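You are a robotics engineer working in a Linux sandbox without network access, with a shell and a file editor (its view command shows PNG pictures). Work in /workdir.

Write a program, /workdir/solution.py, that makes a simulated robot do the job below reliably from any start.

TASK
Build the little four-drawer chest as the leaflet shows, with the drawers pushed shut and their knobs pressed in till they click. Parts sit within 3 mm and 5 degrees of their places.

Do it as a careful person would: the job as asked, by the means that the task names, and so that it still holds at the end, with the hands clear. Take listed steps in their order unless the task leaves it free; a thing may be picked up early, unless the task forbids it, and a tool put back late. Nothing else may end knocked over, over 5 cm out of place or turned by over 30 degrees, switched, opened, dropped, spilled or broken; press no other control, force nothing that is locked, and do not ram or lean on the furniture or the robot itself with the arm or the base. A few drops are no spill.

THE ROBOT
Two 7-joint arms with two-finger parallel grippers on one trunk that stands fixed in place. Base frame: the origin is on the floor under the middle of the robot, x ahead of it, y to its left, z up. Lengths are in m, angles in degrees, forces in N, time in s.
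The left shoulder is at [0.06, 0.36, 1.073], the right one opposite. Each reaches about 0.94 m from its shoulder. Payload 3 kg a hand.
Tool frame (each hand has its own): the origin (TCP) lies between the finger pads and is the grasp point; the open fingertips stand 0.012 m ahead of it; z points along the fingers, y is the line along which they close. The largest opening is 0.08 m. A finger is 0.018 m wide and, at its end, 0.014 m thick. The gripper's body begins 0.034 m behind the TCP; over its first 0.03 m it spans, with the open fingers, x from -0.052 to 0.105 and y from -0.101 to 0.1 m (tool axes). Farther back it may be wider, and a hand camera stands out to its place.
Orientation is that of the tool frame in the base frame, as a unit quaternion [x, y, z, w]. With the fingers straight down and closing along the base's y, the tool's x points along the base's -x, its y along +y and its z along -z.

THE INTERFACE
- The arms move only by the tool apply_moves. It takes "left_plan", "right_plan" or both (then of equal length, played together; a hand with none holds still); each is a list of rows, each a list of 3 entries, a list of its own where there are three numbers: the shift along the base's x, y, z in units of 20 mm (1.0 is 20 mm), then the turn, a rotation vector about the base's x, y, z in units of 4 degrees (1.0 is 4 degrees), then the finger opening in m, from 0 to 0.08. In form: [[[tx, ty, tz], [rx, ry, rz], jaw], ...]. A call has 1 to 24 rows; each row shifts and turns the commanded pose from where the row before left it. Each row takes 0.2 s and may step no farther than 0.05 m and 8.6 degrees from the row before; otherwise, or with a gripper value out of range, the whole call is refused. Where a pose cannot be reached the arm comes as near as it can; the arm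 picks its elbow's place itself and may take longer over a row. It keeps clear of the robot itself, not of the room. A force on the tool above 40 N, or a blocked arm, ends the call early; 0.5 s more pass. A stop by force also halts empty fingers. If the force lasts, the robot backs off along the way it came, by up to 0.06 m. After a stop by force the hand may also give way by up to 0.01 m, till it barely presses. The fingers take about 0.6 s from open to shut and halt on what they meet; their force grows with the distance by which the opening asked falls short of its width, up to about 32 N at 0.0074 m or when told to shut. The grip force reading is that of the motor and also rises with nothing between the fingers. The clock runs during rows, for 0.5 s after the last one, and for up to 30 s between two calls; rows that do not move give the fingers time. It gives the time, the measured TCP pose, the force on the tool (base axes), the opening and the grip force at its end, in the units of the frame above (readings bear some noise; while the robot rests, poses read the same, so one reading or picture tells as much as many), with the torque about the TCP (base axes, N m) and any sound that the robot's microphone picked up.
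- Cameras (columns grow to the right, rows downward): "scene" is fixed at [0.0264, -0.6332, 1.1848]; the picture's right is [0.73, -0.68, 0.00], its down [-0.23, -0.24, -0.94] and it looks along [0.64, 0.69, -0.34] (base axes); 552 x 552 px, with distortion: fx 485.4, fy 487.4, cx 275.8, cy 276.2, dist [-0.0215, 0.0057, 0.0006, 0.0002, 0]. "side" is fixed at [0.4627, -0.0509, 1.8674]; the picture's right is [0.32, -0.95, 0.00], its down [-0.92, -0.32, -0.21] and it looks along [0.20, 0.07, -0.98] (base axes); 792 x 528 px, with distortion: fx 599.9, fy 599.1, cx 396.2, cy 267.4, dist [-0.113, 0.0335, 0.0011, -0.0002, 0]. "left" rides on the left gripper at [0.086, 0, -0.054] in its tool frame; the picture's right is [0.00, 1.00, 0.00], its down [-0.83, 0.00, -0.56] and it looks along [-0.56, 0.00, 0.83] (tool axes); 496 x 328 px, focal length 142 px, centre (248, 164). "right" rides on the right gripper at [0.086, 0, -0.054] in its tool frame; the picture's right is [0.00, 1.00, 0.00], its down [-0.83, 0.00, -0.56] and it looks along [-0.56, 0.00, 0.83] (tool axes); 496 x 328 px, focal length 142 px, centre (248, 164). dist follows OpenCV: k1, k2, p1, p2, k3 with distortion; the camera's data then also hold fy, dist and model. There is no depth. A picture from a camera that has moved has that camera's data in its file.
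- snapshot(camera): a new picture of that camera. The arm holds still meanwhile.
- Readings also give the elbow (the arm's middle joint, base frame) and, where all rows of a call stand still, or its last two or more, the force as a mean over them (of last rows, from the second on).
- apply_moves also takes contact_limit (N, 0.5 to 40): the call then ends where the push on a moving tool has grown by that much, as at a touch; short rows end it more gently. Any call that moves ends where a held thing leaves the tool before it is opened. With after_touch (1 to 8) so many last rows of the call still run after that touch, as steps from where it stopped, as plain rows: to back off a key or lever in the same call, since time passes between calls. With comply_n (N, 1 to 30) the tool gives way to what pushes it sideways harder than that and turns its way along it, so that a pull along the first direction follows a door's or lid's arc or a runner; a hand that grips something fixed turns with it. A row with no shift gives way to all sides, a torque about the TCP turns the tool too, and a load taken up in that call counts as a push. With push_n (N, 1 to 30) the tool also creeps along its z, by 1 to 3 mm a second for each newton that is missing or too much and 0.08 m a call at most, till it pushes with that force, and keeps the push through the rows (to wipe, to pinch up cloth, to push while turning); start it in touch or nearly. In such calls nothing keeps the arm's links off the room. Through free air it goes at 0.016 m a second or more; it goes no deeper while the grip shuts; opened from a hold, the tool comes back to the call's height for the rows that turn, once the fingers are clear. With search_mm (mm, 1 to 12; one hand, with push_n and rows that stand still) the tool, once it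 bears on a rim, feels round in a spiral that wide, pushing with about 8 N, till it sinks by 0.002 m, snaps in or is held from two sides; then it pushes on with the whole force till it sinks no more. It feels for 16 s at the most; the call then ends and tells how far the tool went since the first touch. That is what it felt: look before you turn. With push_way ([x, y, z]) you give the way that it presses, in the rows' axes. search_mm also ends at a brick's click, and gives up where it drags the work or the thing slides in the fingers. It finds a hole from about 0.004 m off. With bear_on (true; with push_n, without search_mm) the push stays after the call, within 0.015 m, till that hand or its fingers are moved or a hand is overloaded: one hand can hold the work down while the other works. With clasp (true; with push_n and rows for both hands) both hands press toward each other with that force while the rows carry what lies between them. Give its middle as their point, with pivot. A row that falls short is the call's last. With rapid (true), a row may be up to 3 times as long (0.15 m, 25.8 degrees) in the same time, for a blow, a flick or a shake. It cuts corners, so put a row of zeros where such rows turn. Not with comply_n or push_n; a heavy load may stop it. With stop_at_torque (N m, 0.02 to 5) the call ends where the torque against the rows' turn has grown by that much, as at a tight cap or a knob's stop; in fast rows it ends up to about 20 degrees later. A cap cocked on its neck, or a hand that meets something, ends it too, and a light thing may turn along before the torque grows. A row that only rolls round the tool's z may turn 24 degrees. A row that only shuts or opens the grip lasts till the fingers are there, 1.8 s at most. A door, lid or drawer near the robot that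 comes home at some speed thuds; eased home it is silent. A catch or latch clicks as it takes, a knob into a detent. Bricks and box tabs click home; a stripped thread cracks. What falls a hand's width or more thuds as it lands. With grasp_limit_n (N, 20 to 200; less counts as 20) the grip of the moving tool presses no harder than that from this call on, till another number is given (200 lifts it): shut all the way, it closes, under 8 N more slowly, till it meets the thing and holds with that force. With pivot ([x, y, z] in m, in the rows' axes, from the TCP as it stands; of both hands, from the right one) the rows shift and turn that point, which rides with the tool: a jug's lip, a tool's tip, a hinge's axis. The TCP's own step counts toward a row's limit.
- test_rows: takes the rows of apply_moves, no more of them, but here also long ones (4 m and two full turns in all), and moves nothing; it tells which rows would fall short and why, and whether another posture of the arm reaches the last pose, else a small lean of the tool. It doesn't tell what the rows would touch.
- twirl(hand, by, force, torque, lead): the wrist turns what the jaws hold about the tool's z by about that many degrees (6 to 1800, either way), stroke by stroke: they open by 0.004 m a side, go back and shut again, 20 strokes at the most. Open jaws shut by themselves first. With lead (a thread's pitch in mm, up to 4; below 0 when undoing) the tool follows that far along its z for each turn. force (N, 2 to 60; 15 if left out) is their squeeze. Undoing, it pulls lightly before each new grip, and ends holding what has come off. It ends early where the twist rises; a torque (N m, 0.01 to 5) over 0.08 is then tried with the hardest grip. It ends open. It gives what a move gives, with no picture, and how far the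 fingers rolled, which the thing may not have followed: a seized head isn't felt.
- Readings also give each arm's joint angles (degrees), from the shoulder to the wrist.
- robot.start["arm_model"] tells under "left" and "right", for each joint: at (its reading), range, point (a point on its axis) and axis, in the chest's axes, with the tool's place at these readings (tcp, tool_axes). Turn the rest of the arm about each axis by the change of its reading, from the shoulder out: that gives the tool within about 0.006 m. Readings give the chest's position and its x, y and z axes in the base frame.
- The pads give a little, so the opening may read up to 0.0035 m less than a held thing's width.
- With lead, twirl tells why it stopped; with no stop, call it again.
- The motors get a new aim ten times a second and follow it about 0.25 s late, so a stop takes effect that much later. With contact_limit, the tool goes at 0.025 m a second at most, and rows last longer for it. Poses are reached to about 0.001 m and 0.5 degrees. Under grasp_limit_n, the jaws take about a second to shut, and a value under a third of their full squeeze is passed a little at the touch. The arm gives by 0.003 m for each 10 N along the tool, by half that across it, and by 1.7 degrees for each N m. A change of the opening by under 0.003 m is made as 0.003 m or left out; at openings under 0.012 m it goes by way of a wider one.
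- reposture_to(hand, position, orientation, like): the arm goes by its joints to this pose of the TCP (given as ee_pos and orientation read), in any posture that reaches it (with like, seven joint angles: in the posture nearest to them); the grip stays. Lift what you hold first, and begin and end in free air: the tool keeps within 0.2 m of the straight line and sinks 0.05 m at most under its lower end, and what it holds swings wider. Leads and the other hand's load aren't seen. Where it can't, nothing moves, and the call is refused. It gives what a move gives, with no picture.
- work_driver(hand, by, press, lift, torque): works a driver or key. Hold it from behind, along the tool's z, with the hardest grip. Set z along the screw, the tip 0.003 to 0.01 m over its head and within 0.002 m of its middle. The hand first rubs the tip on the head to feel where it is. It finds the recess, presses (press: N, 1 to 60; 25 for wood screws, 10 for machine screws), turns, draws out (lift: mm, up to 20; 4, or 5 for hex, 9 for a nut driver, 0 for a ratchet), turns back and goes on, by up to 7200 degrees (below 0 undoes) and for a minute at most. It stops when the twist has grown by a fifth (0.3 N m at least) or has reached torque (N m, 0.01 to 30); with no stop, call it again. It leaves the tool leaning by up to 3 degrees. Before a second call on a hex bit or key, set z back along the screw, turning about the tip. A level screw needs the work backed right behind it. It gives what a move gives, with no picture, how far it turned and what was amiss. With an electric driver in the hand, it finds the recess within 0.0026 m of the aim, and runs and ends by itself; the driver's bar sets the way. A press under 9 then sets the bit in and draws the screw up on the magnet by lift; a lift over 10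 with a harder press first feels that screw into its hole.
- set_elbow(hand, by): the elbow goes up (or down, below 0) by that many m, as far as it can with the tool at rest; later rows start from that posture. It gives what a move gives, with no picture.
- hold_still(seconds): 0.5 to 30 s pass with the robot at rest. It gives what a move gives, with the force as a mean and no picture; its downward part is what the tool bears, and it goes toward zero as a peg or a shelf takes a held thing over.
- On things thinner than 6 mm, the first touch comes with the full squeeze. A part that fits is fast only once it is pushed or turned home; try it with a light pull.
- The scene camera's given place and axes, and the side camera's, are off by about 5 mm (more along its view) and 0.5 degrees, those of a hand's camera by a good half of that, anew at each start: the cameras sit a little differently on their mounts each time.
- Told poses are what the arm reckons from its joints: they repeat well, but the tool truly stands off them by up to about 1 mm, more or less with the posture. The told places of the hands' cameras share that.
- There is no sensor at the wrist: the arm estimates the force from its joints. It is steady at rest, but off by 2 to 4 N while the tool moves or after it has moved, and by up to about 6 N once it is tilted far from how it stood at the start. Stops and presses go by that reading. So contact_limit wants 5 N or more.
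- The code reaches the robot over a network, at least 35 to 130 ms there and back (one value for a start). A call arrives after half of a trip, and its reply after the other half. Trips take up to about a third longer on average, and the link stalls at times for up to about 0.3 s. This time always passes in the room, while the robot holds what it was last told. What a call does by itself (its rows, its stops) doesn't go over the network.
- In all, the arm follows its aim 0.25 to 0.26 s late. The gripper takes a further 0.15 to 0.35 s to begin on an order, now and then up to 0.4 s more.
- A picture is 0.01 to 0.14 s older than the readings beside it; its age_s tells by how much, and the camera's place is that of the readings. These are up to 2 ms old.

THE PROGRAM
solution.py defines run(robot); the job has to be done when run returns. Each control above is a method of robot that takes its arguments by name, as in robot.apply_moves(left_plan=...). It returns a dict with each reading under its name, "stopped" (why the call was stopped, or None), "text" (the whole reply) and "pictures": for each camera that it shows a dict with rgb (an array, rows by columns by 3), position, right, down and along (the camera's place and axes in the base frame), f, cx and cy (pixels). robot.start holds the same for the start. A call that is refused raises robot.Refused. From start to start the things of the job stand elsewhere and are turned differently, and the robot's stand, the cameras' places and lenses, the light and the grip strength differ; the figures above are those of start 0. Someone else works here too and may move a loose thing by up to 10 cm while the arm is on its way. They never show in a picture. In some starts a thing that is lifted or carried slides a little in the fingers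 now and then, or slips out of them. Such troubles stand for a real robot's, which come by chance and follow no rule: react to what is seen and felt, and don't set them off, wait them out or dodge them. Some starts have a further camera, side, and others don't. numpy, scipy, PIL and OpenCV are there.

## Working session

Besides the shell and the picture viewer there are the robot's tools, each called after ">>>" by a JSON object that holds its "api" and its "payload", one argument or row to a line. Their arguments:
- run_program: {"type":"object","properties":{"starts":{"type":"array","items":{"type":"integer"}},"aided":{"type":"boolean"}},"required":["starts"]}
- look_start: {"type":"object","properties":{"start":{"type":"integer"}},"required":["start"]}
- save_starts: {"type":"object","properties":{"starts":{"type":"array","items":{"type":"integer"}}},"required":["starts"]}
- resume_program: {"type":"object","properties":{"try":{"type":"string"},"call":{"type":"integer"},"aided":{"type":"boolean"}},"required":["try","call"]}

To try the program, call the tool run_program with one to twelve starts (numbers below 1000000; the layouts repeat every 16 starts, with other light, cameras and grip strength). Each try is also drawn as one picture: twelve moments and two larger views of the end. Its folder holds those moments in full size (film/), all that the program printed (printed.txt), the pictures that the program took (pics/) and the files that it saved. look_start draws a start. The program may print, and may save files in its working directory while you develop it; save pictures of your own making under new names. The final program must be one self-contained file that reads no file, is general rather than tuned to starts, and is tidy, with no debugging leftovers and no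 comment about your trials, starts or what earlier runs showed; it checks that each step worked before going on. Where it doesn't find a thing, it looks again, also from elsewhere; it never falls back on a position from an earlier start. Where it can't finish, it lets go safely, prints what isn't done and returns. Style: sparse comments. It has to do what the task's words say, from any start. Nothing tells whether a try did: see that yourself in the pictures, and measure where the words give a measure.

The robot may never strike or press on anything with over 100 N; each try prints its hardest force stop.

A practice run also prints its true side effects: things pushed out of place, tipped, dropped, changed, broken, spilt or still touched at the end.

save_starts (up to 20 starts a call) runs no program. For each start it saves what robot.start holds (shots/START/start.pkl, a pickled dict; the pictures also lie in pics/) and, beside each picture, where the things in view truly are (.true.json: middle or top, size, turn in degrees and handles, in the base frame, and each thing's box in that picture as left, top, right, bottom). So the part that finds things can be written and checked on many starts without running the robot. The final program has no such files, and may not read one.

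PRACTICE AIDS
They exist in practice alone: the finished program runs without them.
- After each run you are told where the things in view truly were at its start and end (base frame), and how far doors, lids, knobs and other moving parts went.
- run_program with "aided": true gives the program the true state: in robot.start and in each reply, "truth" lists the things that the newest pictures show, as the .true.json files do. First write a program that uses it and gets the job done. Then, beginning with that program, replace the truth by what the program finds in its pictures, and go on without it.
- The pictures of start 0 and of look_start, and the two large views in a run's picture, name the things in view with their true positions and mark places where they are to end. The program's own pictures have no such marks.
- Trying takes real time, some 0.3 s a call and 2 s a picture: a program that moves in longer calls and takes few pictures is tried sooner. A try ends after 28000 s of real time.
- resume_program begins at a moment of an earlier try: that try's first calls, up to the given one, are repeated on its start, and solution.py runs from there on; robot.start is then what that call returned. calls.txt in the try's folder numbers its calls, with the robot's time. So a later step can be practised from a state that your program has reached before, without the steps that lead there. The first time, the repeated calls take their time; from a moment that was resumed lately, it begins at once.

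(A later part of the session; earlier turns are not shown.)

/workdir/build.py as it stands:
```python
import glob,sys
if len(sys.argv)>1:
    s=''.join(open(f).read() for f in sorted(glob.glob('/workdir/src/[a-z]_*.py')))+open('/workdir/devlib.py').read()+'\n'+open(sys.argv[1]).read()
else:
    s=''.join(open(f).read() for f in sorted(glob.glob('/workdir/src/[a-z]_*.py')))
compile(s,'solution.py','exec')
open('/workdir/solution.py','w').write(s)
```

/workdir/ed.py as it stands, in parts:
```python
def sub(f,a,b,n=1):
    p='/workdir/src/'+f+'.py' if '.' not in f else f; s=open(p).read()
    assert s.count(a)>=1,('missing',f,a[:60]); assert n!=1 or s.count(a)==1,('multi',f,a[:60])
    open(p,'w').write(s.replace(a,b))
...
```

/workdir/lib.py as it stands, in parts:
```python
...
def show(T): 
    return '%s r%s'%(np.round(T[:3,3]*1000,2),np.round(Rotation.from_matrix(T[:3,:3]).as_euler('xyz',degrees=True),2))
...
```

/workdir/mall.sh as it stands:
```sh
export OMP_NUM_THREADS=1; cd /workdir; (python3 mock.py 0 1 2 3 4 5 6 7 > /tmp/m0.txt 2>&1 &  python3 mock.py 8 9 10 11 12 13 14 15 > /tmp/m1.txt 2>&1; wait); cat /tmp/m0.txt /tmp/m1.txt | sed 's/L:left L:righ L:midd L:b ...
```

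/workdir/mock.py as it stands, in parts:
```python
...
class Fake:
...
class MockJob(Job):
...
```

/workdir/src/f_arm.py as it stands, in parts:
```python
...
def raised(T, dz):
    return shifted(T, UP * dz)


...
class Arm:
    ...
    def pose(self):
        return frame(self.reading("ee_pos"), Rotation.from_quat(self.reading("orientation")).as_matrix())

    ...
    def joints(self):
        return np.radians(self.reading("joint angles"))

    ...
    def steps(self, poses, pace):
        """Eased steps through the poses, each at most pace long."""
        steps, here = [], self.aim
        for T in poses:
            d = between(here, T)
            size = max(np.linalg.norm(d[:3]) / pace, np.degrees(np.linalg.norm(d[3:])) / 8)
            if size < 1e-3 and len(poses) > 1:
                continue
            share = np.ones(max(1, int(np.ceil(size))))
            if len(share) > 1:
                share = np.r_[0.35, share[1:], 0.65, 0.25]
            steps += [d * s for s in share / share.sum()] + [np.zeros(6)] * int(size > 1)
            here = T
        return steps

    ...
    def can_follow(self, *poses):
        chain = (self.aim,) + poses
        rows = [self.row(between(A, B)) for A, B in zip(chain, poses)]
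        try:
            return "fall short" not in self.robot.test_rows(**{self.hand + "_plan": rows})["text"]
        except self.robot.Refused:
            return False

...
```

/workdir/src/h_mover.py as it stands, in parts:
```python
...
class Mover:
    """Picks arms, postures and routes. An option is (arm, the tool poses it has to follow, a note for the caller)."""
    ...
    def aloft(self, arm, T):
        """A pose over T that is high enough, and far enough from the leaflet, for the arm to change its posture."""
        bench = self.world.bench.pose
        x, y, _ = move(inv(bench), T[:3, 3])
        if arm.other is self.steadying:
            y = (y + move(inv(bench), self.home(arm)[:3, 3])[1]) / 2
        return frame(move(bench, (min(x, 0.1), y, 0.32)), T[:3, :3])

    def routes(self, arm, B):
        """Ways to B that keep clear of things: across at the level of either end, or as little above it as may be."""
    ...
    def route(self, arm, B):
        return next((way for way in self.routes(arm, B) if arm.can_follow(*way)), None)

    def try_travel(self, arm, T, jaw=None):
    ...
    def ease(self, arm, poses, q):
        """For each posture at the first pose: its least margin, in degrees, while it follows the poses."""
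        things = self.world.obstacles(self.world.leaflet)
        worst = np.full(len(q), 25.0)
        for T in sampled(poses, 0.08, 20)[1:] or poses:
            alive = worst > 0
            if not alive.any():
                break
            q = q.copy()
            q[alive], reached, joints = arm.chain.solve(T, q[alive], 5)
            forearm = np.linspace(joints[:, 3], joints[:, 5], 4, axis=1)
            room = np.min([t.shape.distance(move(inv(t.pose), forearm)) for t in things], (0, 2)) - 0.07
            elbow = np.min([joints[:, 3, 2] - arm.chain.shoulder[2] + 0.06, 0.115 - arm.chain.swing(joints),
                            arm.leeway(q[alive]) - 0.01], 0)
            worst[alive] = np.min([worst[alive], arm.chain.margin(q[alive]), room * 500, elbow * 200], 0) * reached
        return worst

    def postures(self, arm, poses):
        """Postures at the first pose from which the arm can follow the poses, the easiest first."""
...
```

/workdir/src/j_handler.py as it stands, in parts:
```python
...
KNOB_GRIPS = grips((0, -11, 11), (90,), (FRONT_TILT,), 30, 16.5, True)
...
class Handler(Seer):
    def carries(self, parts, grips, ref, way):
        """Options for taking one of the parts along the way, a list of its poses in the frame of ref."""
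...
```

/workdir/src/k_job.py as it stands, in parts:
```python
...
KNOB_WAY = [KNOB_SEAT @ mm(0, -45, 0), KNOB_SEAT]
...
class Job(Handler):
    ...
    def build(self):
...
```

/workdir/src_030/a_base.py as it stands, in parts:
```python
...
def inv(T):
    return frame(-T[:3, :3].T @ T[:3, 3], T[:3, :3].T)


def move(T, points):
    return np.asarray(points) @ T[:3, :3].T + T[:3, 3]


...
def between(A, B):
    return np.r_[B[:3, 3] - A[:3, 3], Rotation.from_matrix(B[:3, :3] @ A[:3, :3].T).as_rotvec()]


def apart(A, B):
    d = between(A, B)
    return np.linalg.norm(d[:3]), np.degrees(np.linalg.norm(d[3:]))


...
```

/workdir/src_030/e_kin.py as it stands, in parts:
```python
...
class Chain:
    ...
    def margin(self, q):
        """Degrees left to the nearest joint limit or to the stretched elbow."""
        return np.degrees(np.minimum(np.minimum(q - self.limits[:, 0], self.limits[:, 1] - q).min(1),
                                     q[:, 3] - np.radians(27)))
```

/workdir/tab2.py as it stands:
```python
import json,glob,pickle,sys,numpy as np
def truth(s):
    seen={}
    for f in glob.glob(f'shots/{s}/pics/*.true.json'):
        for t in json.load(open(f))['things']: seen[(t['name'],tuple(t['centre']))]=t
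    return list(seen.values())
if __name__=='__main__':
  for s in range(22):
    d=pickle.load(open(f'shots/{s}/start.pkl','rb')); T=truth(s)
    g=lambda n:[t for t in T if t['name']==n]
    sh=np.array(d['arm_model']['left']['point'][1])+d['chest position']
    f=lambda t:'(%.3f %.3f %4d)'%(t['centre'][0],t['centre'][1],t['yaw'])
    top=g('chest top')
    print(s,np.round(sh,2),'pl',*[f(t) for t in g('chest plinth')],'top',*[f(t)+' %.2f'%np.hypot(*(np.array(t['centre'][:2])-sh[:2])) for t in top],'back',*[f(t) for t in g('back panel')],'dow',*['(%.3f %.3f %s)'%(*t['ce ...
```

```bash
cd /workdir && cat > /tmp/dbg.py <<'EOF'
import sys; sys.path.insert(0,'/workdir')
from mock import *
import traceback
n=int(sys.argv[1]); k0=int(sys.argv[2])
ON=[False]
_a=Fake.apply_moves
def a(s,**k):
    r=_a(s,**k); h='left' if 'left_plan' in k else 'right'
    if ON[0] and h=='right': print('\n  mv',len(k[h+'_plan']),show(inv(j.world.bench.pose)@s.T[h]),np.degrees(s.q[h]).round(),end='')
    return r
Fake.apply_moves=a
for nm in ('set_elbow','reposture_to'):
    def mk(nm,f):
        def g(s,**k):
            r=f(s,**k)
            if ON[0]: print('\n  ',nm,np.degrees(s.q[k['hand']]).round(),end='')
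            return r
        return g
    setattr(Fake,nm,mk(nm,getattr(Fake,nm)))
_t=Fake.test_rows
def t(s,**k):
    r=_t(s,**k)
    if ON[0]: print(' T' if not r['text'] else ' F',end='')
    return r
Fake.test_rows=t
_fd=MockJob.fit_drawer
C=[0]
def fd(s,seat):
    C[0]+=1
    if C[0]>k0: raise SystemExit
    ON[0]=C[0]==k0
    return _fd(s,seat)
MockJob.fit_drawer=fd
f=Fake(n); j=MockJob(f); j.n=n
j.build()
EOF
python3 /tmp/dbg.py 0 4 | cut -c1-170; python3 /tmp/dbg.py 15 4 | cut -c1-170
```

```text
station(135 21 0) 0.3s stroke(39) L:left L:righ L:midd L:back L:dowe t0 L:dowe t20 L:top hold(0 42 t0) R:draw* R:draw R:draw  T T TR:draw  T
  mv 21 [ 195.  -166.5  108. ] r[180.  -0. -90.] [  1.  49.  24.  83. -22.  53. -59.]
  mv 5 [ 195.  -166.5   74.5] r[-180.    0.  -90.] [  2.  52.  22.  82. -22.  50. -59.]
  mv 5 [ 195.  -166.5   53. ] r[-180.    0.  -90.] [  4.  54.  20.  82. -22.  48. -59.]
  mv 1 [ 195.  -166.5   53. ] r[-180.    0.  -90.] [  4.  54.  20.  82. -22.  48. -59.]
  mv 2 [ 195.  -166.5   53. ] r[-180.    0.  -90.] [  4.  54.  20.  82. -22.  48. -59.]
  mv 5 [ 195.  -166.5   65. ] r[-180.    0.  -90.] [  4.  52.  20.  82. -21.  49. -60.]down  T
  mv 7 [ 195.  -239.5   71. ] r[180.   0. -90.] [ -2.  48.  19.  89. -19.  46. -66.]
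  mv 5 [ 195.  -239.5   63. ] r[-180.    0.  -90.] [ -1.  49.  18.  89. -19.  45. -66.]
  mv 4 [ 195.  -239.5   45. ] r[-180.    0.  -90.] [ -0.  50.  17.  88. -18.  44. -66.]
  mv 1 [ 195.  -239.5   45. ] r[-180.    0.  -90.] [ -0.  50.  17.  88. -18.  44. -66.]
  mv 1 [ 195.  -239.5   45. ] r[-180.    0.  -90.] [ -0.  50.  17.  88. -18.  44. -66.]
  mv 4 [ 195.  -239.5   85. ] r[-180.    0.  -90.] [ -0.  46.  17.  90. -17.  47. -67.] T
  mv 24 [-135.2 -405.5  350. ] r[-180.    0. -180.] [-11. -37.  10. 150.   6.  67.  -6.] T T Thold(0 42 t0)  T TR:draw  T   !short right [ 676.62 -195.78 1090.  ] r[178.8

  mv 24 [ 131.62 -241.28  350.  ] r[178.87 -46.98   2.6 ] [-80. -59.  87. 123.  91.  34. 119.]   !short right [ 679.52 -194.    845.  ] r[180. -47.  -0.] [-103.  -59.  12

  mv 11 [ 134.52 -239.5   105.  ] r[180. -47.  -0.] [-103.  -59.  124.  112.  137.   13.   99.]
  mv 6 [ 167.23 -239.5    74.5 ] r[180. -47.  -0.] [-109.  -65.  127.  103.  136.   13.  101.]
  mv 8 [ 193.5 -239.5   50. ] r[180. -47.  -0.] [-115.  -69.  130.   96.  135.   11.  102.]
  mv 1 [ 193.5 -239.5   50. ] r[180. -47.  -0.] [-115.  -69.  130.   96.  135.   11.  102.]
  mv 2 [ 193.5 -239.5   50. ] r[180. -47.  -0.] [-115.  -69.  130.   96.  135.   11.  102.]
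  mv 14 [ 161.33 -239.5    92.  ] r[180. -47.  -0.] [-109.  -61.  128.  105.  135.   11.   99.] T
  mv 22 [-40.   -12.97 120.  ] r[180. -47.   0.] [-83. -53. 135. 104. 147. -18. 101.]
  mv 6 [-18.   -12.97 114.75] r[180. -47.   0.] [-87. -54. 136. 101. 148. -17.  99.]
  mv 3 [ -8.   -12.97 114.75] r[180. -47.   0.] [-89. -54. 137.  99. 147. -18.  98.]
  mv 6 [ 17.   -12.97 114.75] r[180. -47.   0.] [-95. -55. 140.  95. 146. -18.  96.]
  mv 7 [ 48.   -12.97 114.75] r[180. -47.   0.] [-101.  -56.  144.   89.  146.  -20.   93.]
  mv 1 [ 48.   -12.97 114.75] r[180. -47.   0.] [-101.  -56.  144.   89.  146.  -20.   93.]
  mv 1 [ 48.   -12.97 114.75] r[180. -47.   0.] [-101.  -56.  144.   89.  146.  -20.   93.]
  mv 4 [ 13.   -12.97 114.75] r[180. -47.   0.] [-94. -55. 139.  96. 147. -18.  96.]
  mv 1 [ 13.   -12.97 114.75] r[180. -47.   0.] [-94. -55. 139.  96. 147. -18.  96.]
   set_elbow [-93. -55. 138.  95. 149. -18.  94.] F F F F T
  mv 16 [  13.   -209.23  320.  ] r[180. -47.   0.] [-71. -10. 107. 126. 124. -22.  88.]
   reposture_to [ 25. -10.  -8. 142. -81.  14. -88.] T T T
  mv 16 [ 15.   -12.97  99.  ] r[180. -47.   0.] [  40.   31.    0.  116. -102.   29.  -47.]
  mv 12 [ 74.   -12.97  99.  ] r[180. -47.   0.] [ 37.  36.  -1. 107. -99.  26. -53.]
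  mv 4 [ 24.   -12.97  99.  ] r[180. -47.   0.] [  39.   32.    0.  115. -102.   28.  -47.] T TR:knob*  T
  mv 8 [  41.02 -165.9    84.  ] r[180. -47.  -0.] [  29.   27.   -4.  125. -131.   22.  -28.]
  mv 6 [  78.55 -165.9    49.  ] r[180. -47.  -0.] [  26.   35.   -3.  116. -133.   22.  -27.]
  mv 6 [ 100.  -165.9   29. ] r[180. -47.  -0.] [  25.   40.   -3.  111. -134.   21.  -27.]
  mv 1 [ 100.  -165.9   29. ] r[180. -47.  -0.] [  25.   40.   -3.  111. -134.   21.  -27.]
  mv 2 [ 100.  -165.9   29. ] r[180. -47.  -0.] [  25.   40.   -3.  111. -134.   21.  -27.]
  mv 14 [  67.83 -165.9    71.  ] r[180. -47.  -0.] [  27.   31.   -3.  119. -131.   21.  -29.] T
  mv 12 [23.5  54.33 55.  ] r[180. -47.   0.] [ 42.  43.   3. 103. -97.  33. -50.]
  mv 1 [30.5  54.33 55.  ] r[180. -47.   0.] [ 42.  43.   3. 102. -96.  32. -51.]
  mv 6 [58.3  54.33 55.  ] r[180. -47.   0.] [ 40.  46.   3.  98. -95.  31. -54.]
  mv 3 [72.5  54.33 55.  ] r[180. -47.   0.] [ 39.  47.   2.  96. -94.  30. -56.]
  mv 6 [72.5  54.33 55.  ] r[180. -47.   0.] [ 39.  47.   2.  96. -94.  30. -56.]
  mv 1 [72.5  54.33 55.  ] r[180. -47.   0.] [ 39.  47.   2.  96. -94.  30. -56.]
  mv 1 [72.5  54.33 55.  ] r[180. -47.   0.] [ 39.  47.   2.  96. -94.  30. -56.]
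  mv 5 [27.5  54.33 55.  ] r[180. -47.   0.] [ 42.  43.   3. 103. -96.  32. -50.] T TR:knob  T
  mv 11 [  41.02 -238.9    84.  ] r[180. -47.  -0.] [  23.   24.   -5.  129. -146.   21.  -18.]
  mv 6 [  78.55 -238.9    49.  ] r[180. -47.  -0.] [  19.   33.   -3.  120. -148.   21.  -18.]
  mv 6 [ 100.  -238.9   29. ] r[180. -47.  -0.] [  16.   38.   -1.  115. -148.   21.  -19.]
  mv 1 [ 100.  -238.9   29. ] r[180. -47.  -0.] [  16.   38.   -1.  115. -148.   21.  -19.]
  mv 2 [ 100.  -238.9   29. ] r[180. -47.  -0.] [  16.   38.   -1.  115. -148.   21.  -19.]
  mv 14 [  67.83 -238.9    71.  ] r[180. -47.  -0.] [  15.   28.    1.  124. -145.   22.  -22.] T
  mv 12 [ 23.5  -12.97  55.  ] r[180. -47.   0.] [  35.   38.    6.  112. -108.   32.  -43.]
  mv 1 [ 30.5  -12.97  55.  ] r[180. -47.   0.] [  34.   38.    5.  111. -108.   31.  -43.]
  mv 6 [ 58.3  -12.97  55.  ] r[180. -47.   0.] [  33.   41.    4.  107. -107.   29.  -46.]
  mv 3 [ 72.5  -12.97  55.  ] r[180. -47.   0.] [  33.   42.    4.  105. -106.   29.  -48.]
  mv 6 [ 72.5  -12.97  55.  ] r[180. -47.   0.] [  33.   42.    4.  105. -106.   29.  -48.]
  mv 1 [ 72.5  -12.97  55.  ] r[180. -47.   0.] [  33.   42.    4.  105. -106.   29.  -48.]
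  mv 1 [ 72.5  -12.97  55.  ] r[180. -47.   0.] [  33.   42.    4.  105. -106.   29.  -48.]
  mv 5 [ 27.5  -12.97  55.  ] r[180. -47.   0.] [  35.   38.    5.  112. -108.   31.  -43.] T TR:knob  T
  mv 11 [  41.02 -311.9    84.  ] r[180. -47.  -0.] [  -4.   22.   13.  132. -156.   23.  -20.]
  mv 6 [  78.55 -311.9    49.  ] r[180. -47.  -0.] [ -10.   32.   17.  124. -156.   25.  -26.]
  mv 6 [ 100.  -311.9   29. ] r[180. -47.  -0.] [ -11.   38.   18.  119. -155.   25.  -28.]
  mv 1 [ 100.  -311.9   29. ] r[180. -47.  -0.] [ -11.   38.   18.  119. -155.   25.  -28.]
  mv 2 [ 100.  -311.9   29. ] r[180. -47.  -0.] [ -11.   38.   18.  119. -155.   25.  -28.]
  mv 14 [  67.83 -311.9    71.  ] r[180. -47.  -0.] [ -15.   29.   23.  128. -153.   25.  -29.] T
  mv 19 [ 23.5  -12.97 106.  ] r[180. -47.   0.] [  15.   34.   27.  117. -107.   39.  -52.]
  mv 1 [ 30.5  -12.97 106.  ] r[180. -47.   0.] [  15.   34.   26.  115. -107.   39.  -53.]
  mv 6 [ 58.3  -12.97 106.  ] r[180. -47.   0.] [  16.   36.   24.  111. -106.   37.  -55.]
  mv 3 [ 72.5  -12.97 106.  ] r[180. -47.   0.] [  17.   37.   22.  109. -105.   36.  -57.]
  mv 6 [ 72.5  -12.97 106.  ] r[180. -47.   0.] [  17.   37.   22.  109. -105.   36.  -57.]
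  mv 1 [ 72.5  -12.97 106.  ] r[180. -47.   0.] [  17.   37.   22.  109. -105.   36.  -57.]
  mv 1 [ 72.5  -12.97 106.  ] r[180. -47.   0.] [  17.   37.   22.  109. -105.   36.  -57.]
  mv 5 [ 27.5  -12.97 106.  ] r[180. -47.   0.] [  19.   33.   22.  116. -106.   37.  -52.] T T TR:knob  T
  mv 23 [ 111.  -384.9   81. ] r[-180.    0.  -90.] [-18.  32.  20. 116. -19.  35. -75.]
  mv 5 [ 111.  -384.9   49. ] r[180.   0. -90.] [-16.  36.  18. 115. -20.  32. -75.]
  mv 5 [ 111.  -384.9   26. ] r[180.   0. -90.] [-15.  39.  16. 114. -20.  29. -74.]
  mv 1 [ 111.  -384.9   26. ] r[180.   0. -90.] [-15.  39.  16. 114. -20.  29. -74.]
  mv 2 [ 111.  -384.9   26. ] r[180.   0. -90.] [-15.  39.  16. 114. -20.  29. -74.]
  mv 5 [ 111.  -384.9   38. ] r[180.   0. -90.] [-15.  37.  16. 115. -19.  30. -75.]down  T
  mv 12 [ 111.  -165.9   44. ] r[180.  -0. -90.] [  6.  42.  16. 104. -18.  36. -56.]
  mv 5 [ 111.  -165.9   36. ] r[-180.    0.  -90.] [  7.  43.  15. 104. -18.  36. -57.]
  mv 4 [ 111.  -165.9   18. ] r[-180.    0.  -90.] [  8.  45.  14. 103. -18.  34. -57.]
  mv 1 [ 111.  -165.9   18. ] r[-180.    0.  -90.] [  8.  45.  14. 103. -18.  34. -57.]
  mv 1 [ 111.  -165.9   18. ] r[-180.    0.  -90.] [  8.  45.  14. 103. -18.  34. -57.]
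  mv 4 [ 111.  -165.9   58. ] r[-180.    0.  -90.] [  7.  40.  15. 105. -16.  37. -58.] T
  mv 24 [-135.2 -405.5  350. ] r[180.   0. 180.] [ -8. -37.   8. 150.   5.  67.  -4.]
  mv 1 [-135.2 -405.5  350. ] r[180.   0. 180.] [ -8. -37.   8. 150.   5.  67.  -4.] T T Thold(0 42 t0)  T TR:knob  T
  mv 24 [  39.12 -168.47  350.  ] r[-178.87  -46.98   -2.6 ] [  9.  -7.  13. 136. -66.  17. -97.]
  mv 11 [  41.02 -165.9    84.  ] r[180. -47.   0.] [  10.   27.   15.  126. -129.   28.  -36.]
  mv 6 [  78.55 -165.9    49.  ] r[180. -47.   0.] [  10.   36.   13.  118. -132.   28.  -36.]
  mv 6 [ 100.  -165.9   29. ] r[180. -47.   0.] [  11.   40.   12.  112. -133.   27.  -36.]
  mv 1 [ 100.  -165.9   29. ] r[180. -47.   0.] [  11.   40.   12.  112. -133.   27.  -36.]
  mv 2 [ 100.  -165.9   29. ] r[180. -47.   0.] [  11.   40.   12.  112. -133.   27.  -36.]
  mv 14 [  67.83 -165.9    71.  ] r[180. -47.   0.] [  13.   31.   10.  121. -130.   26.  -35.] T
  mv 21 [ 23.5   54.33 106.  ] r[180. -47.   0.] [ 31.  37.  16. 107. -96.  38. -56.]
  mv 1 [ 30.5   54.33 106.  ] r[180. -47.   0.] [ 31.  38.  15. 106. -96.  37. -57.]
  mv 6 [ 58.3   54.33 106.  ] r[180. -47.   0.] [ 31.  40.  13. 102. -95.  36. -60.]
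  mv 3 [ 72.5   54.33 106.  ] r[180. -47.   0.] [ 31.  42.  13.  99. -94.  35. -62.]
  mv 6 [ 72.5   54.33 106.  ] r[180. -47.   0.] [ 31.  42.  13.  99. -94.  35. -62.]
  mv 1 [ 72.5   54.33 106.  ] r[180. -47.   0.] [ 31.  42.  13.  99. -94.  35. -62.]
  mv 1 [ 72.5   54.33 106.  ] r[180. -47.   0.] [ 31.  42.  13.  99. -94.  35. -62.]
  mv 5 [ 27.5   54.33 106.  ] r[180. -47.   0.] [ 34.  37.  12. 106. -95.  36. -56.]
station(135 24 0) 0.2s R:dowe t0 down R:dowe t0 down stroke(12) stroke(5) L:left L:righ L:midd L:back R:dowe t0 R:dowe t0 L:top hold(0 42 t0) R:draw* R:draw R:draw  T
  mv 16 [  24.   -148.83  320.  ] r[180. -47.  -0.] [  4.  -1.  13. 132. -76.  12. -92.]
   reposture_to [ -15.   16.    5.  103. -143.  -20.  -48.] T TR:draw*  T
  mv 9 [ 134.97 -397.03  105.  ] r[180. -47.   7.] [ -45.   48.   38.  101. -149.    5.  -67.]
  mv 6 [ 167.44 -393.05   74.5 ] r[180. -47.   7.] [ -40.   55.   35.   93. -145.    5.  -73.]
  mv 8 [ 193.51 -389.84   50.  ] r[180. -47.   7.] [ -36.   61.   32.   84. -141.    3.  -77.]
  mv 1 [ 193.51 -389.84   50.  ] r[180. -47.   7.] [ -36.   61.   32.   84. -141.    3.  -77.]
  mv 2 [ 193.51 -389.84   50.  ] r[180. -47.   7.] [ -36.   61.   32.   84. -141.    3.  -77.]
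  mv 14 [ 161.58 -393.76   92.  ] r[180. -47.   7.] [ -42.   52.   36.   95. -143.    4.  -74.] T
  mv 6 [  40.63 -393.76  120.  ] r[180.  -47.    4.9] [ -65.   40.   54.  124. -155.   14.  -63.]
   set_elbow [ -65.   41.   54.  124. -155.   15.  -63.]
  mv 2 [ -14.98 -393.76  120.  ] r[180.   -47.     3.93] [ -81.   44.   65.  136. -154.   21.  -70.]
   set_elbow [ -79.   42.   64.  136. -155.   20.  -67.]
  mv 1 [ -33.05 -393.76  120.  ] r[180.   -47.     3.62] [ -87.   48.   69.  140. -152.   25.  -77.]
   set_elbow [ -86.   45.   68.  140. -154.   23.  -72.]trouble: the right elbow is too near the wall
 Tdown  T
  mv 14 [ 193.51 -389.84   73.78] r[180. -47.   7.] [ -45.   63.   42.   90. -128.    8.  -96.]
  mv 2 [ 193.51 -389.84   68.  ] r[180. -47.   7.] [ -45.   63.   42.   90. -130.    9.  -96.]
  mv 5 [ 193.51 -389.84   60.  ] r[180. -47.   7.] [ -44.   64.   41.   89. -131.    8.  -94.]
  mv 4 [ 193.51 -389.84   42.  ] r[180. -47.   7.] [ -43.   66.   41.   87. -135.    8.  -92.]
  mv 1 [ 193.51 -389.84   42.  ] r[180. -47.   7.] [ -43.   66.   41.   87. -135.    8.  -92.]
  mv 1 [ 193.51 -389.84   42.  ] r[180. -47.   7.] [ -43.   66.   41.   87. -135.    8.  -92.]
  mv 4 [ 193.51 -389.84   82.  ] r[180. -47.   7.] [ -42.   59.   38.   90. -129.    6.  -92.]
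```

```bash
cd /workdir && cat ed.py && python3 - <<'EOF'
from ed import *
sub('src/h_mover.py','''        return next((way for way in self.routes(arm, B) if arm.can_follow(*way)), None)
''','''        """A way to B that the arm can follow, if possible with ease."""
        strained = []
        for way in self.routes(arm, B):
            if self.ease(arm, [arm.pose] + way, arm.joints[None])[0] <= 0:
                strained.append(way)
            elif arm.can_follow(*way):
                return way
        return next((way for way in strained if arm.can_follow(*way)), None)
''')
sub('src/h_mover.py','''            worst[alive] = np.min([worst[alive], arm.chain.margin(q[alive]), room * 500, elbow * 200], 0) * reached
''','''            twist = 75 - np.degrees(np.abs(q[alive, 2]))
            worst[alive] = np.min([worst[alive], arm.chain.margin(q[alive]), twist, room * 500, elbow * 200], 0) * reached
''')
EOF
python3 build.py; sh mall.sh
```

```text
def sub(f,a,b,n=1):
    p='/workdir/src/'+f+'.py' if '.' not in f else f; s=open(p).read()
    assert s.count(a)>=1,('missing',f,a[:60]); assert n!=1 or s.count(a)==1,('multi',f,a[:60])
    open(p,'w').write(s.replace(a,b))
def cut(f,a,b,new):
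    """replace from the start of a up to (not including) b"""
    p='/workdir/src/'+f+'.py' if '.' not in f else f; s=open(p).read()
    assert s.count(a)==1,('start',f,a,s.count(a)); i=s.index(a); j=s.index(b,i+1) if b else len(s)
    open(p,'w').write(s[:i]+new+s[j:])
== 0 stroke(39) PANELS L:dowe t0 L:dowe t20 L:top H R:draw* R:draw R:draw R:draw down H R:draw    !short right [ 676.62 -195.78 1090.  ] r[178.87 -46.98   2.6 ] [-80. -59.  87. 123.  91.  34. 119.]
   !short right [ 679.52 -194.    845.  ] r[180. -47.  -0.] [-103.  -59.  124.  112.  137.   13.   99.]
R:knob* R:knob R:knob R:knob down H R:knob | sim 664 real 22
== 1 station(100 8 20) 9.2s R:dowe* t0 down stroke(27) R:left R:righ R:midd R:back R:dowe t0 R:dowe t0 R:top hold(-65 45 t30) R:draw R:draw down hold(-65 45 t30) R:draw* R:draw down hold(-65 45 t30) R:draw* R:draw down hold(-65 45 t30) R:draw    !short right [ 412.77 -546.81 1090.  ] r[178.87 -46.98 -42.4 ] [-81. -82.  65. 165.  88.  47. 119.]
   !short right [ 413.92 -546.15  845.  ] r[-180.  -47.  -45.] [-103.  -61.  111.  155.  157.   24.   99.]
trouble: no way to shut the drawer
trouble: no way to shut the drawer
trouble: no way to shut the drawer
trouble: no way to shut the drawer
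trouble: no way to shut the drawer
trouble: no way to shut the drawer
trouble: no way to shut the drawer
TROUBLE no way to shut the drawer | sim 615 real 35
== 2 R:dowe t20 down R:dowe t0 down stroke(38) L:left* L:righ L:midd L:back R:dowe t0 R:dowe t0 L:top H R:draw R:draw R:draw R:draw* down H R:draw KNOBS down H R:knob | sim 740 real 23
== 3 R:dowe t20 down stroke(36) stroke(13) PANELS L:dowe t0 L:dowe t0 L:top H R:draw* R:draw R:draw R:draw* down H R:draw KNOBS* | sim 664 real 23
== 4 R:dowe t0 down stroke(46) PANELS R:dowe t0 L:dowe t20 L:top H R:draw R:draw R:draw* R:draw down H R:draw R:knob R:knob R:knob* R:knob down H R:knob | sim 715 real 18
== 5 L:dowe t0 down L:dowe t0 down stroke(51) PANELS L:dowe t0 L:dowe t0 L:top H R:draw R:draw R:draw R:draw* down H R:draw* R:knob R:knob R:knob* R:knob down H R:knob | sim 728 real 22
== 6 stroke(12) PANELS L:dowe t0 L:dowe t0 L:top H R:draw* R:draw R:draw* R:draw* down H R:draw* R:knob R:knob R:knob* R:knob down H R:knob* | sim 653 real 18
== 7 L:dowe t0 down stroke(11) PANELS L:dowe t0 L:dowe t0 L:top H R:draw* R:draw R:draw R:draw down H R:draw* KNOBS* | sim 639 real 14
== 8 L:dowe t0 down stroke(11) stroke(8) PANELS L:dowe t0 L:dowe t36 L:top H R:draw* R:draw R:draw R:draw down H R:draw* KNOBS down H R:knob* | sim 679 real 20
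== 9 R:dowe t0 down stroke(20) stroke(12) PANELS L:dowe t0 L:dowe t0 L:top H R:draw R:draw R:draw R:draw down H R:draw KNOBS* | sim 646 real 18
== 10 L:dowe t20 down stroke(24) PANELS L:dowe t0 L:dowe t0 L:top H R:draw R:draw R:draw R:draw down H R:draw KNOBS* | sim 630 real 14
== 11 L:dowe t0 down stroke(21) stroke(13) PANELS L:dowe t0 L:dowe t20 L:top H R:draw* R:draw R:draw R:draw* down H R:draw KNOBS* | sim 644 real 22
== 12 L:dowe t20 down stroke(19) L:left L:righ L:midd R:back L:dowe t0 L:dowe t20 L:top H R:draw* R:draw* R:draw down H R:draw R:draw down H R:draw* R:knob R:knob* R:knob down H R:knob R:knob down H R:knob* | sim 821 real 24
== 13 L:dowe t0 down R:dowe t0 down stroke(33) PANELS L:dowe t0 R:dowe t0 L:top H R:draw R:draw R:draw R:draw* down H R:draw KNOBS* | sim 693 real 18
== 14 R:dowe t0 down R:dowe t0 down stroke(10) PANELS L:dowe t0 R:dowe t0 L:top H R:draw R:draw R:draw* R:draw* down H R:draw R:knob R:knob R:knob* R:knob down H R:knob | sim 727 real 23
== 15 R:dowe t0 down R:dowe t0 down stroke(12) stroke(5) PANELS R:dowe t0 R:dowe t0 L:top H R:draw* R:draw R:draw R:draw R:knob R:knob down H R:knob* R:knob down H R:knob* R:knob down H R:knob* | sim 783 real 20
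```

```bash
cd /workdir && cat >> /tmp/dbg.py <<'EOF'
EOF
python3 - <<'EOF'
s=open('/tmp/dbg.py').read()
s=s.replace("f=Fake(n); j=","""_e=Mover.ease
def e(self,arm,poses,q):
    r=_e(self,arm,poses,q)
    if ON[0] and len(q)==1 and arm.hand=='right' and arm.pose[2,3]>1.05: print('\\n    ease',r.round(1),len(poses),[np.degrees(between(A,B)[3:]).round(1).tolist() for A,B in zip(poses,poses[1:]) if apart(A,B)[1]>50],end='')
    return r
Mover.ease=e
f=Fake(n); j=""")
s=s.replace("    return _fd(s,seat)","    _fd(s,seat)\n    if ON[0]: raise SystemExit")
open('/tmp/dbg.py','w').write(s)
EOF
python3 /tmp/dbg.py 0 4 | cut -c1-170 | sed -n 13,32p
```

```text
  mv 4 [ 195.  -239.5   85. ] r[-180.    0.  -90.] [ -0.  46.  17.  90. -16.  47. -67.] T
  mv 24 [-135.2 -405.5  350. ] r[-180.    0. -180.] [-11. -37.  10. 150.   6.  67.  -6.] T T Thold(0 42 t0) 
    ease [14.1] 11 [[-71.8, -0.0, 165.1]]
    ease [14.1] 4 [[-71.8, -0.0, 165.1]] T TR:draw 
    ease [14.1] 4 [[-71.8, -0.0, 165.1]] T   !short right [ 676.62 -195.78 1090.  ] r[178.87 -46.98   2.6 ] [-80. -59.  87. 123.  91.  34. 119.]

  mv 24 [ 131.62 -241.28  350.  ] r[178.87 -46.98   2.6 ] [-80. -59.  87. 123.  91.  34. 119.]   !short right [ 679.52 -194.    845.  ] r[180. -47.  -0.] [-103.  -59.  12

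  mv 11 [ 134.52 -239.5   105.  ] r[180. -47.  -0.] [-103.  -59.  124.  112.  137.   13.   99.]
  mv 6 [ 167.23 -239.5    74.5 ] r[180. -47.  -0.] [-109.  -65.  127.  103.  136.   13.  101.]
  mv 8 [ 193.5 -239.5   50. ] r[180. -47.  -0.] [-115.  -69.  130.   96.  135.   11.  102.]
  mv 1 [ 193.5 -239.5   50. ] r[180. -47.  -0.] [-115.  -69.  130.   96.  135.   11.  102.]
  mv 2 [ 193.5 -239.5   50. ] r[180. -47.  -0.] [-115.  -69.  130.   96.  135.   11.  102.]
  mv 14 [ 161.33 -239.5    92.  ] r[180. -47.  -0.] [-109.  -61.  128.  105.  135.   11.   99.] T
  mv 22 [-40.   -12.97 120.  ] r[180. -47.   0.] [-83. -53. 135. 104. 147. -18. 101.]
  mv 6 [-18.   -12.97 114.75] r[180. -47.   0.] [-87. -54. 136. 101. 148. -17.  99.]
  mv 3 [ -8.   -12.97 114.75] r[180. -47.   0.] [-89. -54. 137.  99. 147. -18.  98.]
  mv 6 [ 17.   -12.97 114.75] r[180. -47.   0.] [-95. -55. 140.  95. 146. -18.  96.]
  mv 7 [ 48.   -12.97 114.75] r[180. -47.   0.] [-101.  -56.  144.   89.  146.  -20.   93.]
  mv 1 [ 48.   -12.97 114.75] r[180. -47.   0.] [-101.  -56.  144.   89.  146.  -20.   93.]
```

```bash
cd /workdir && python3 - <<'EOF'
from ed import *
sub('src/f_arm.py','''            d = between(here, T)
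            size = max(np.linalg.norm(d[:3]) / pace, np.degrees(np.linalg.norm(d[3:])) / 8)
''','''            d, here = between(here, T), T
            size = max(np.linalg.norm(d[:3]) / pace, np.degrees(np.linalg.norm(d[3:])) / 8)
''')
sub('src/f_arm.py','''* int(size > 1)
            here = T
''','''* int(size > 1)
''')
EOF
python3 build.py; export OMP_NUM_THREADS=1; python3 mock.py 0 > /tmp/a0.txt & python3 mock.py 1; wait; cat /tmp/a0.txt
```

```text
== 1 station(100 8 20) 8.8s R:dowe* t0 down stroke(27) R:left R:righ R:midd R:back R:dowe t0 R:dowe t0 R:top hold(-65 45 t30) R:draw R:draw down hold(-65 45 t30) R:draw* R:draw down hold(-65 45 t30) R:draw* R:draw down hold(-65 45 t30) R:draw trouble: no way to take a knob
== 0 station(135 21 0) 0.2s stroke(39) L:left L:righ L:midd L:back L:dowe t0 L:dowe t20 L:top hold(0 42 t0) R:draw R:draw R:draw R:draw* down hold(0 42 t0) R:draw R:knob R:knob R:knob R:knob down hold(0 42 t0) R:knob | sim 652 real 20Traceback (most recent call last):
  File "/workdir/mock.py", line 97, in <module>
    try: j.build(); j.withdraw()
         ~~~~~~~^^
  File "<string>", line 1982, in build
  File "<string>", line 1951, in attempt
  File "<string>", line 1964, in recover
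  File "<string>", line 1324, in search
  File "<string>", line 1066, in find
  File "<string>", line 1049, in find_knob
  File "<string>", line 519, in blend
  File "<string>", line 506, in laid
AttributeError: 'NoneType' object has no attribute 'camera'
```

```bash
cd /workdir && cat > /tmp/dbg2.py <<'EOF'
import sys; sys.path.insert(0,'/workdir')
from mock import *
n=int(sys.argv[1])
def fk(s,drawer):
    arm=s.steadying.other
    print('\nq',np.degrees(arm.joints).round())
    for a,poses,(part,grip,way) in s.carries(s.world.knobs,KNOB_GRIPS,drawer,KNOB_WAY):
        high=s.aloft(a,poses[0])
        print(a.hand,show(inv(s.world.bench.pose)@part.pose),[np.degrees(q).round().tolist() for q in s.postures(a,poses)],len(s.postures(a,[raised(poses[0],0.07)]+poses)),len(s.postures(a,[high,raised(poses[0],0.07)]+poses)),show(inv(s.world.bench.pose)@high))
    print('shoulder',move(inv(s.world.bench.pose),arm.chain.shoulder))
    raise SystemExit
MockJob.fit_knob=fk
f=Fake(n); j=MockJob(f); j.n=n
j.build()
EOF
python3 /tmp/dbg2.py 1
```

```text
station(100 8 20) 8.1s R:dowe* t0 down stroke(27) R:left R:righ R:midd R:back R:dowe t0 R:dowe t0 R:top hold(-65 45 t30) R:draw R:draw down hold(-65 45 t30) R:draw* R:draw down hold(-65 45 t30) R:draw* R:draw down hold(-65 45 t30) R:draw 
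q [   4.    3.    4.  160. -134.   34.  -17.]
right [ 110.35 -232.86   18.  ] r[  0.   0. -90.] [[-19.0, -2.0, 3.0, 171.0, -146.0, 38.0, -8.0], [15.0, -2.0, -32.0, 172.0, -145.0, 39.0, -9.0], [-56.0, -2.0, 40.0, 171.0, -146.0, 37.0, -7.0]] 0 0 [  40.37 -292.34  320.  ] r[180. -47.  -0.]
right [ 110.35 -305.86   18.  ] r[  0.   0. -90.] [] 0 0 [  40.37 -328.84  320.  ] r[180. -47.  -0.]
right [ 110.35 -378.86   18.  ] r[  0.   0. -90.] [] 0 0 [  40.37 -365.34  320.  ] r[180. -47.  -0.]
shoulder [-0.2479303  -0.35182658  0.333     ]
```

```bash
cd /workdir && cat src/c_parts.py; ls runs | tail -20
```

```text
# Parts in their own axes: x to the right as seen from the chest's front, y to the back, z up from the foot.
PITCH = 67.3
SLOT_WALLS = [(6.25, PITCH - 6.25, -50.25, 56.25, 14, 22), (PITCH + 6.25, 92, -50.25, 56.25, 14, 22)]
PLINTH = Shape([(-92, 92, -72, 72, 0, 14), (-92, 92, -72, -50.25, 14, 22), (-92, 92, 56.25, 72, 14, 22),
                (-6.25, 6.25, 43.25, 56.25, 14, 22)] + SLOT_WALLS + mirrored(SLOT_WALLS))
SIDE_BOXES = [(-6, 6, -53, 41, 0, 104), (-6, 1, 41, 47.6, 0, 104), (-6, 6, 47.6, 53, 0, 104), (6, 12, -50, 40, 54, 59)]
LEFT_SIDE = Shape(SIDE_BOXES, holes=[(2, (0, -3, 104), 4.25)])
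RIGHT_SIDE = Shape(mirrored(SIDE_BOXES), holes=[(2, (0, -3, 104), 4.25)])
MIDDLE = Shape([(-6, 6, -46.5, 46.5, 0, 104), (-12, 12, -43.5, 46.5, 54, 59)])
BACK = Shape([(-65.5, 65.5, -3, 3, 0, 95.5)])
DOWEL = Shape(rods=[(2, (0, 0, 15), 4, 13.9), (2, (0, 0, 15), 2.9, 15)])
DOWEL_HOLE = Shape(holes=[(2, (0, 0, 14.1), 4.25)], wires=[((x, -35, 14.1), (x, 35, 14.1)) for x in (-6, 6)])
TOP = Shape([(-86, 86, -60, 60, 0, 14)], rods=[(0, (0, 0, 31), 7, 39)],
            holes=[(2, (-PITCH, 0, 14), 4.25), (2, (PITCH, 0, 14), 4.25)])
DRAWER_WALL = [(22.5, 27, -37.5, 46.5, 0, 43.5)]
DRAWER = Shape([(-27, 27, -46.5, -37.5, 0, 43.5), (-22.5, 22.5, 42, 46.5, 0, 40.5), (-22.5, 22.5, -37.5, 42, 0, 4)]
               + DRAWER_WALL + mirrored(DRAWER_WALL), holes=[(1, (0, -46.5, 22), 3)])
KNOB = Shape(rods=[(1, (0, -6.7, 0), 9, 6), (1, (0, 2.3, 0), 5, 3), (1, (0, 9, 0), 3, 3.7)])

RAILS = [(x + a, x + b, -123, -44, 9, 35) for x in (-99, -34, 31.5) for a, b in ((-12, -6.5), (6.5, 12))]
RACK = Shape([(-144, 145, -155, 155, 0, 9), (94, 130, 30, 130, 9, 21), (98, 103, -115, -25, 9, 35.5),
              (109.6, 114.6, -115, -25, 9, 35.5)] + RAILS, step=4)
BOARD = Shape([(-138, 138, -123.5, 123.5, 0, 9)], step=4)
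BENCH = Shape([(-25, 600, -650, 650, -40, 0)], step=8)
COLUMNS = (-109.5, -36.5, 36.5, 109.5)
030_start17
030_start19
030_start20
030_start22
030_start24
030_start26
031_start17
032_start17
033_start17
033_start24
033_start26
033_start27
033_start29
033_start31
034_start29
035_start29
036_start27
037_start27
038_start27
039_start5
```

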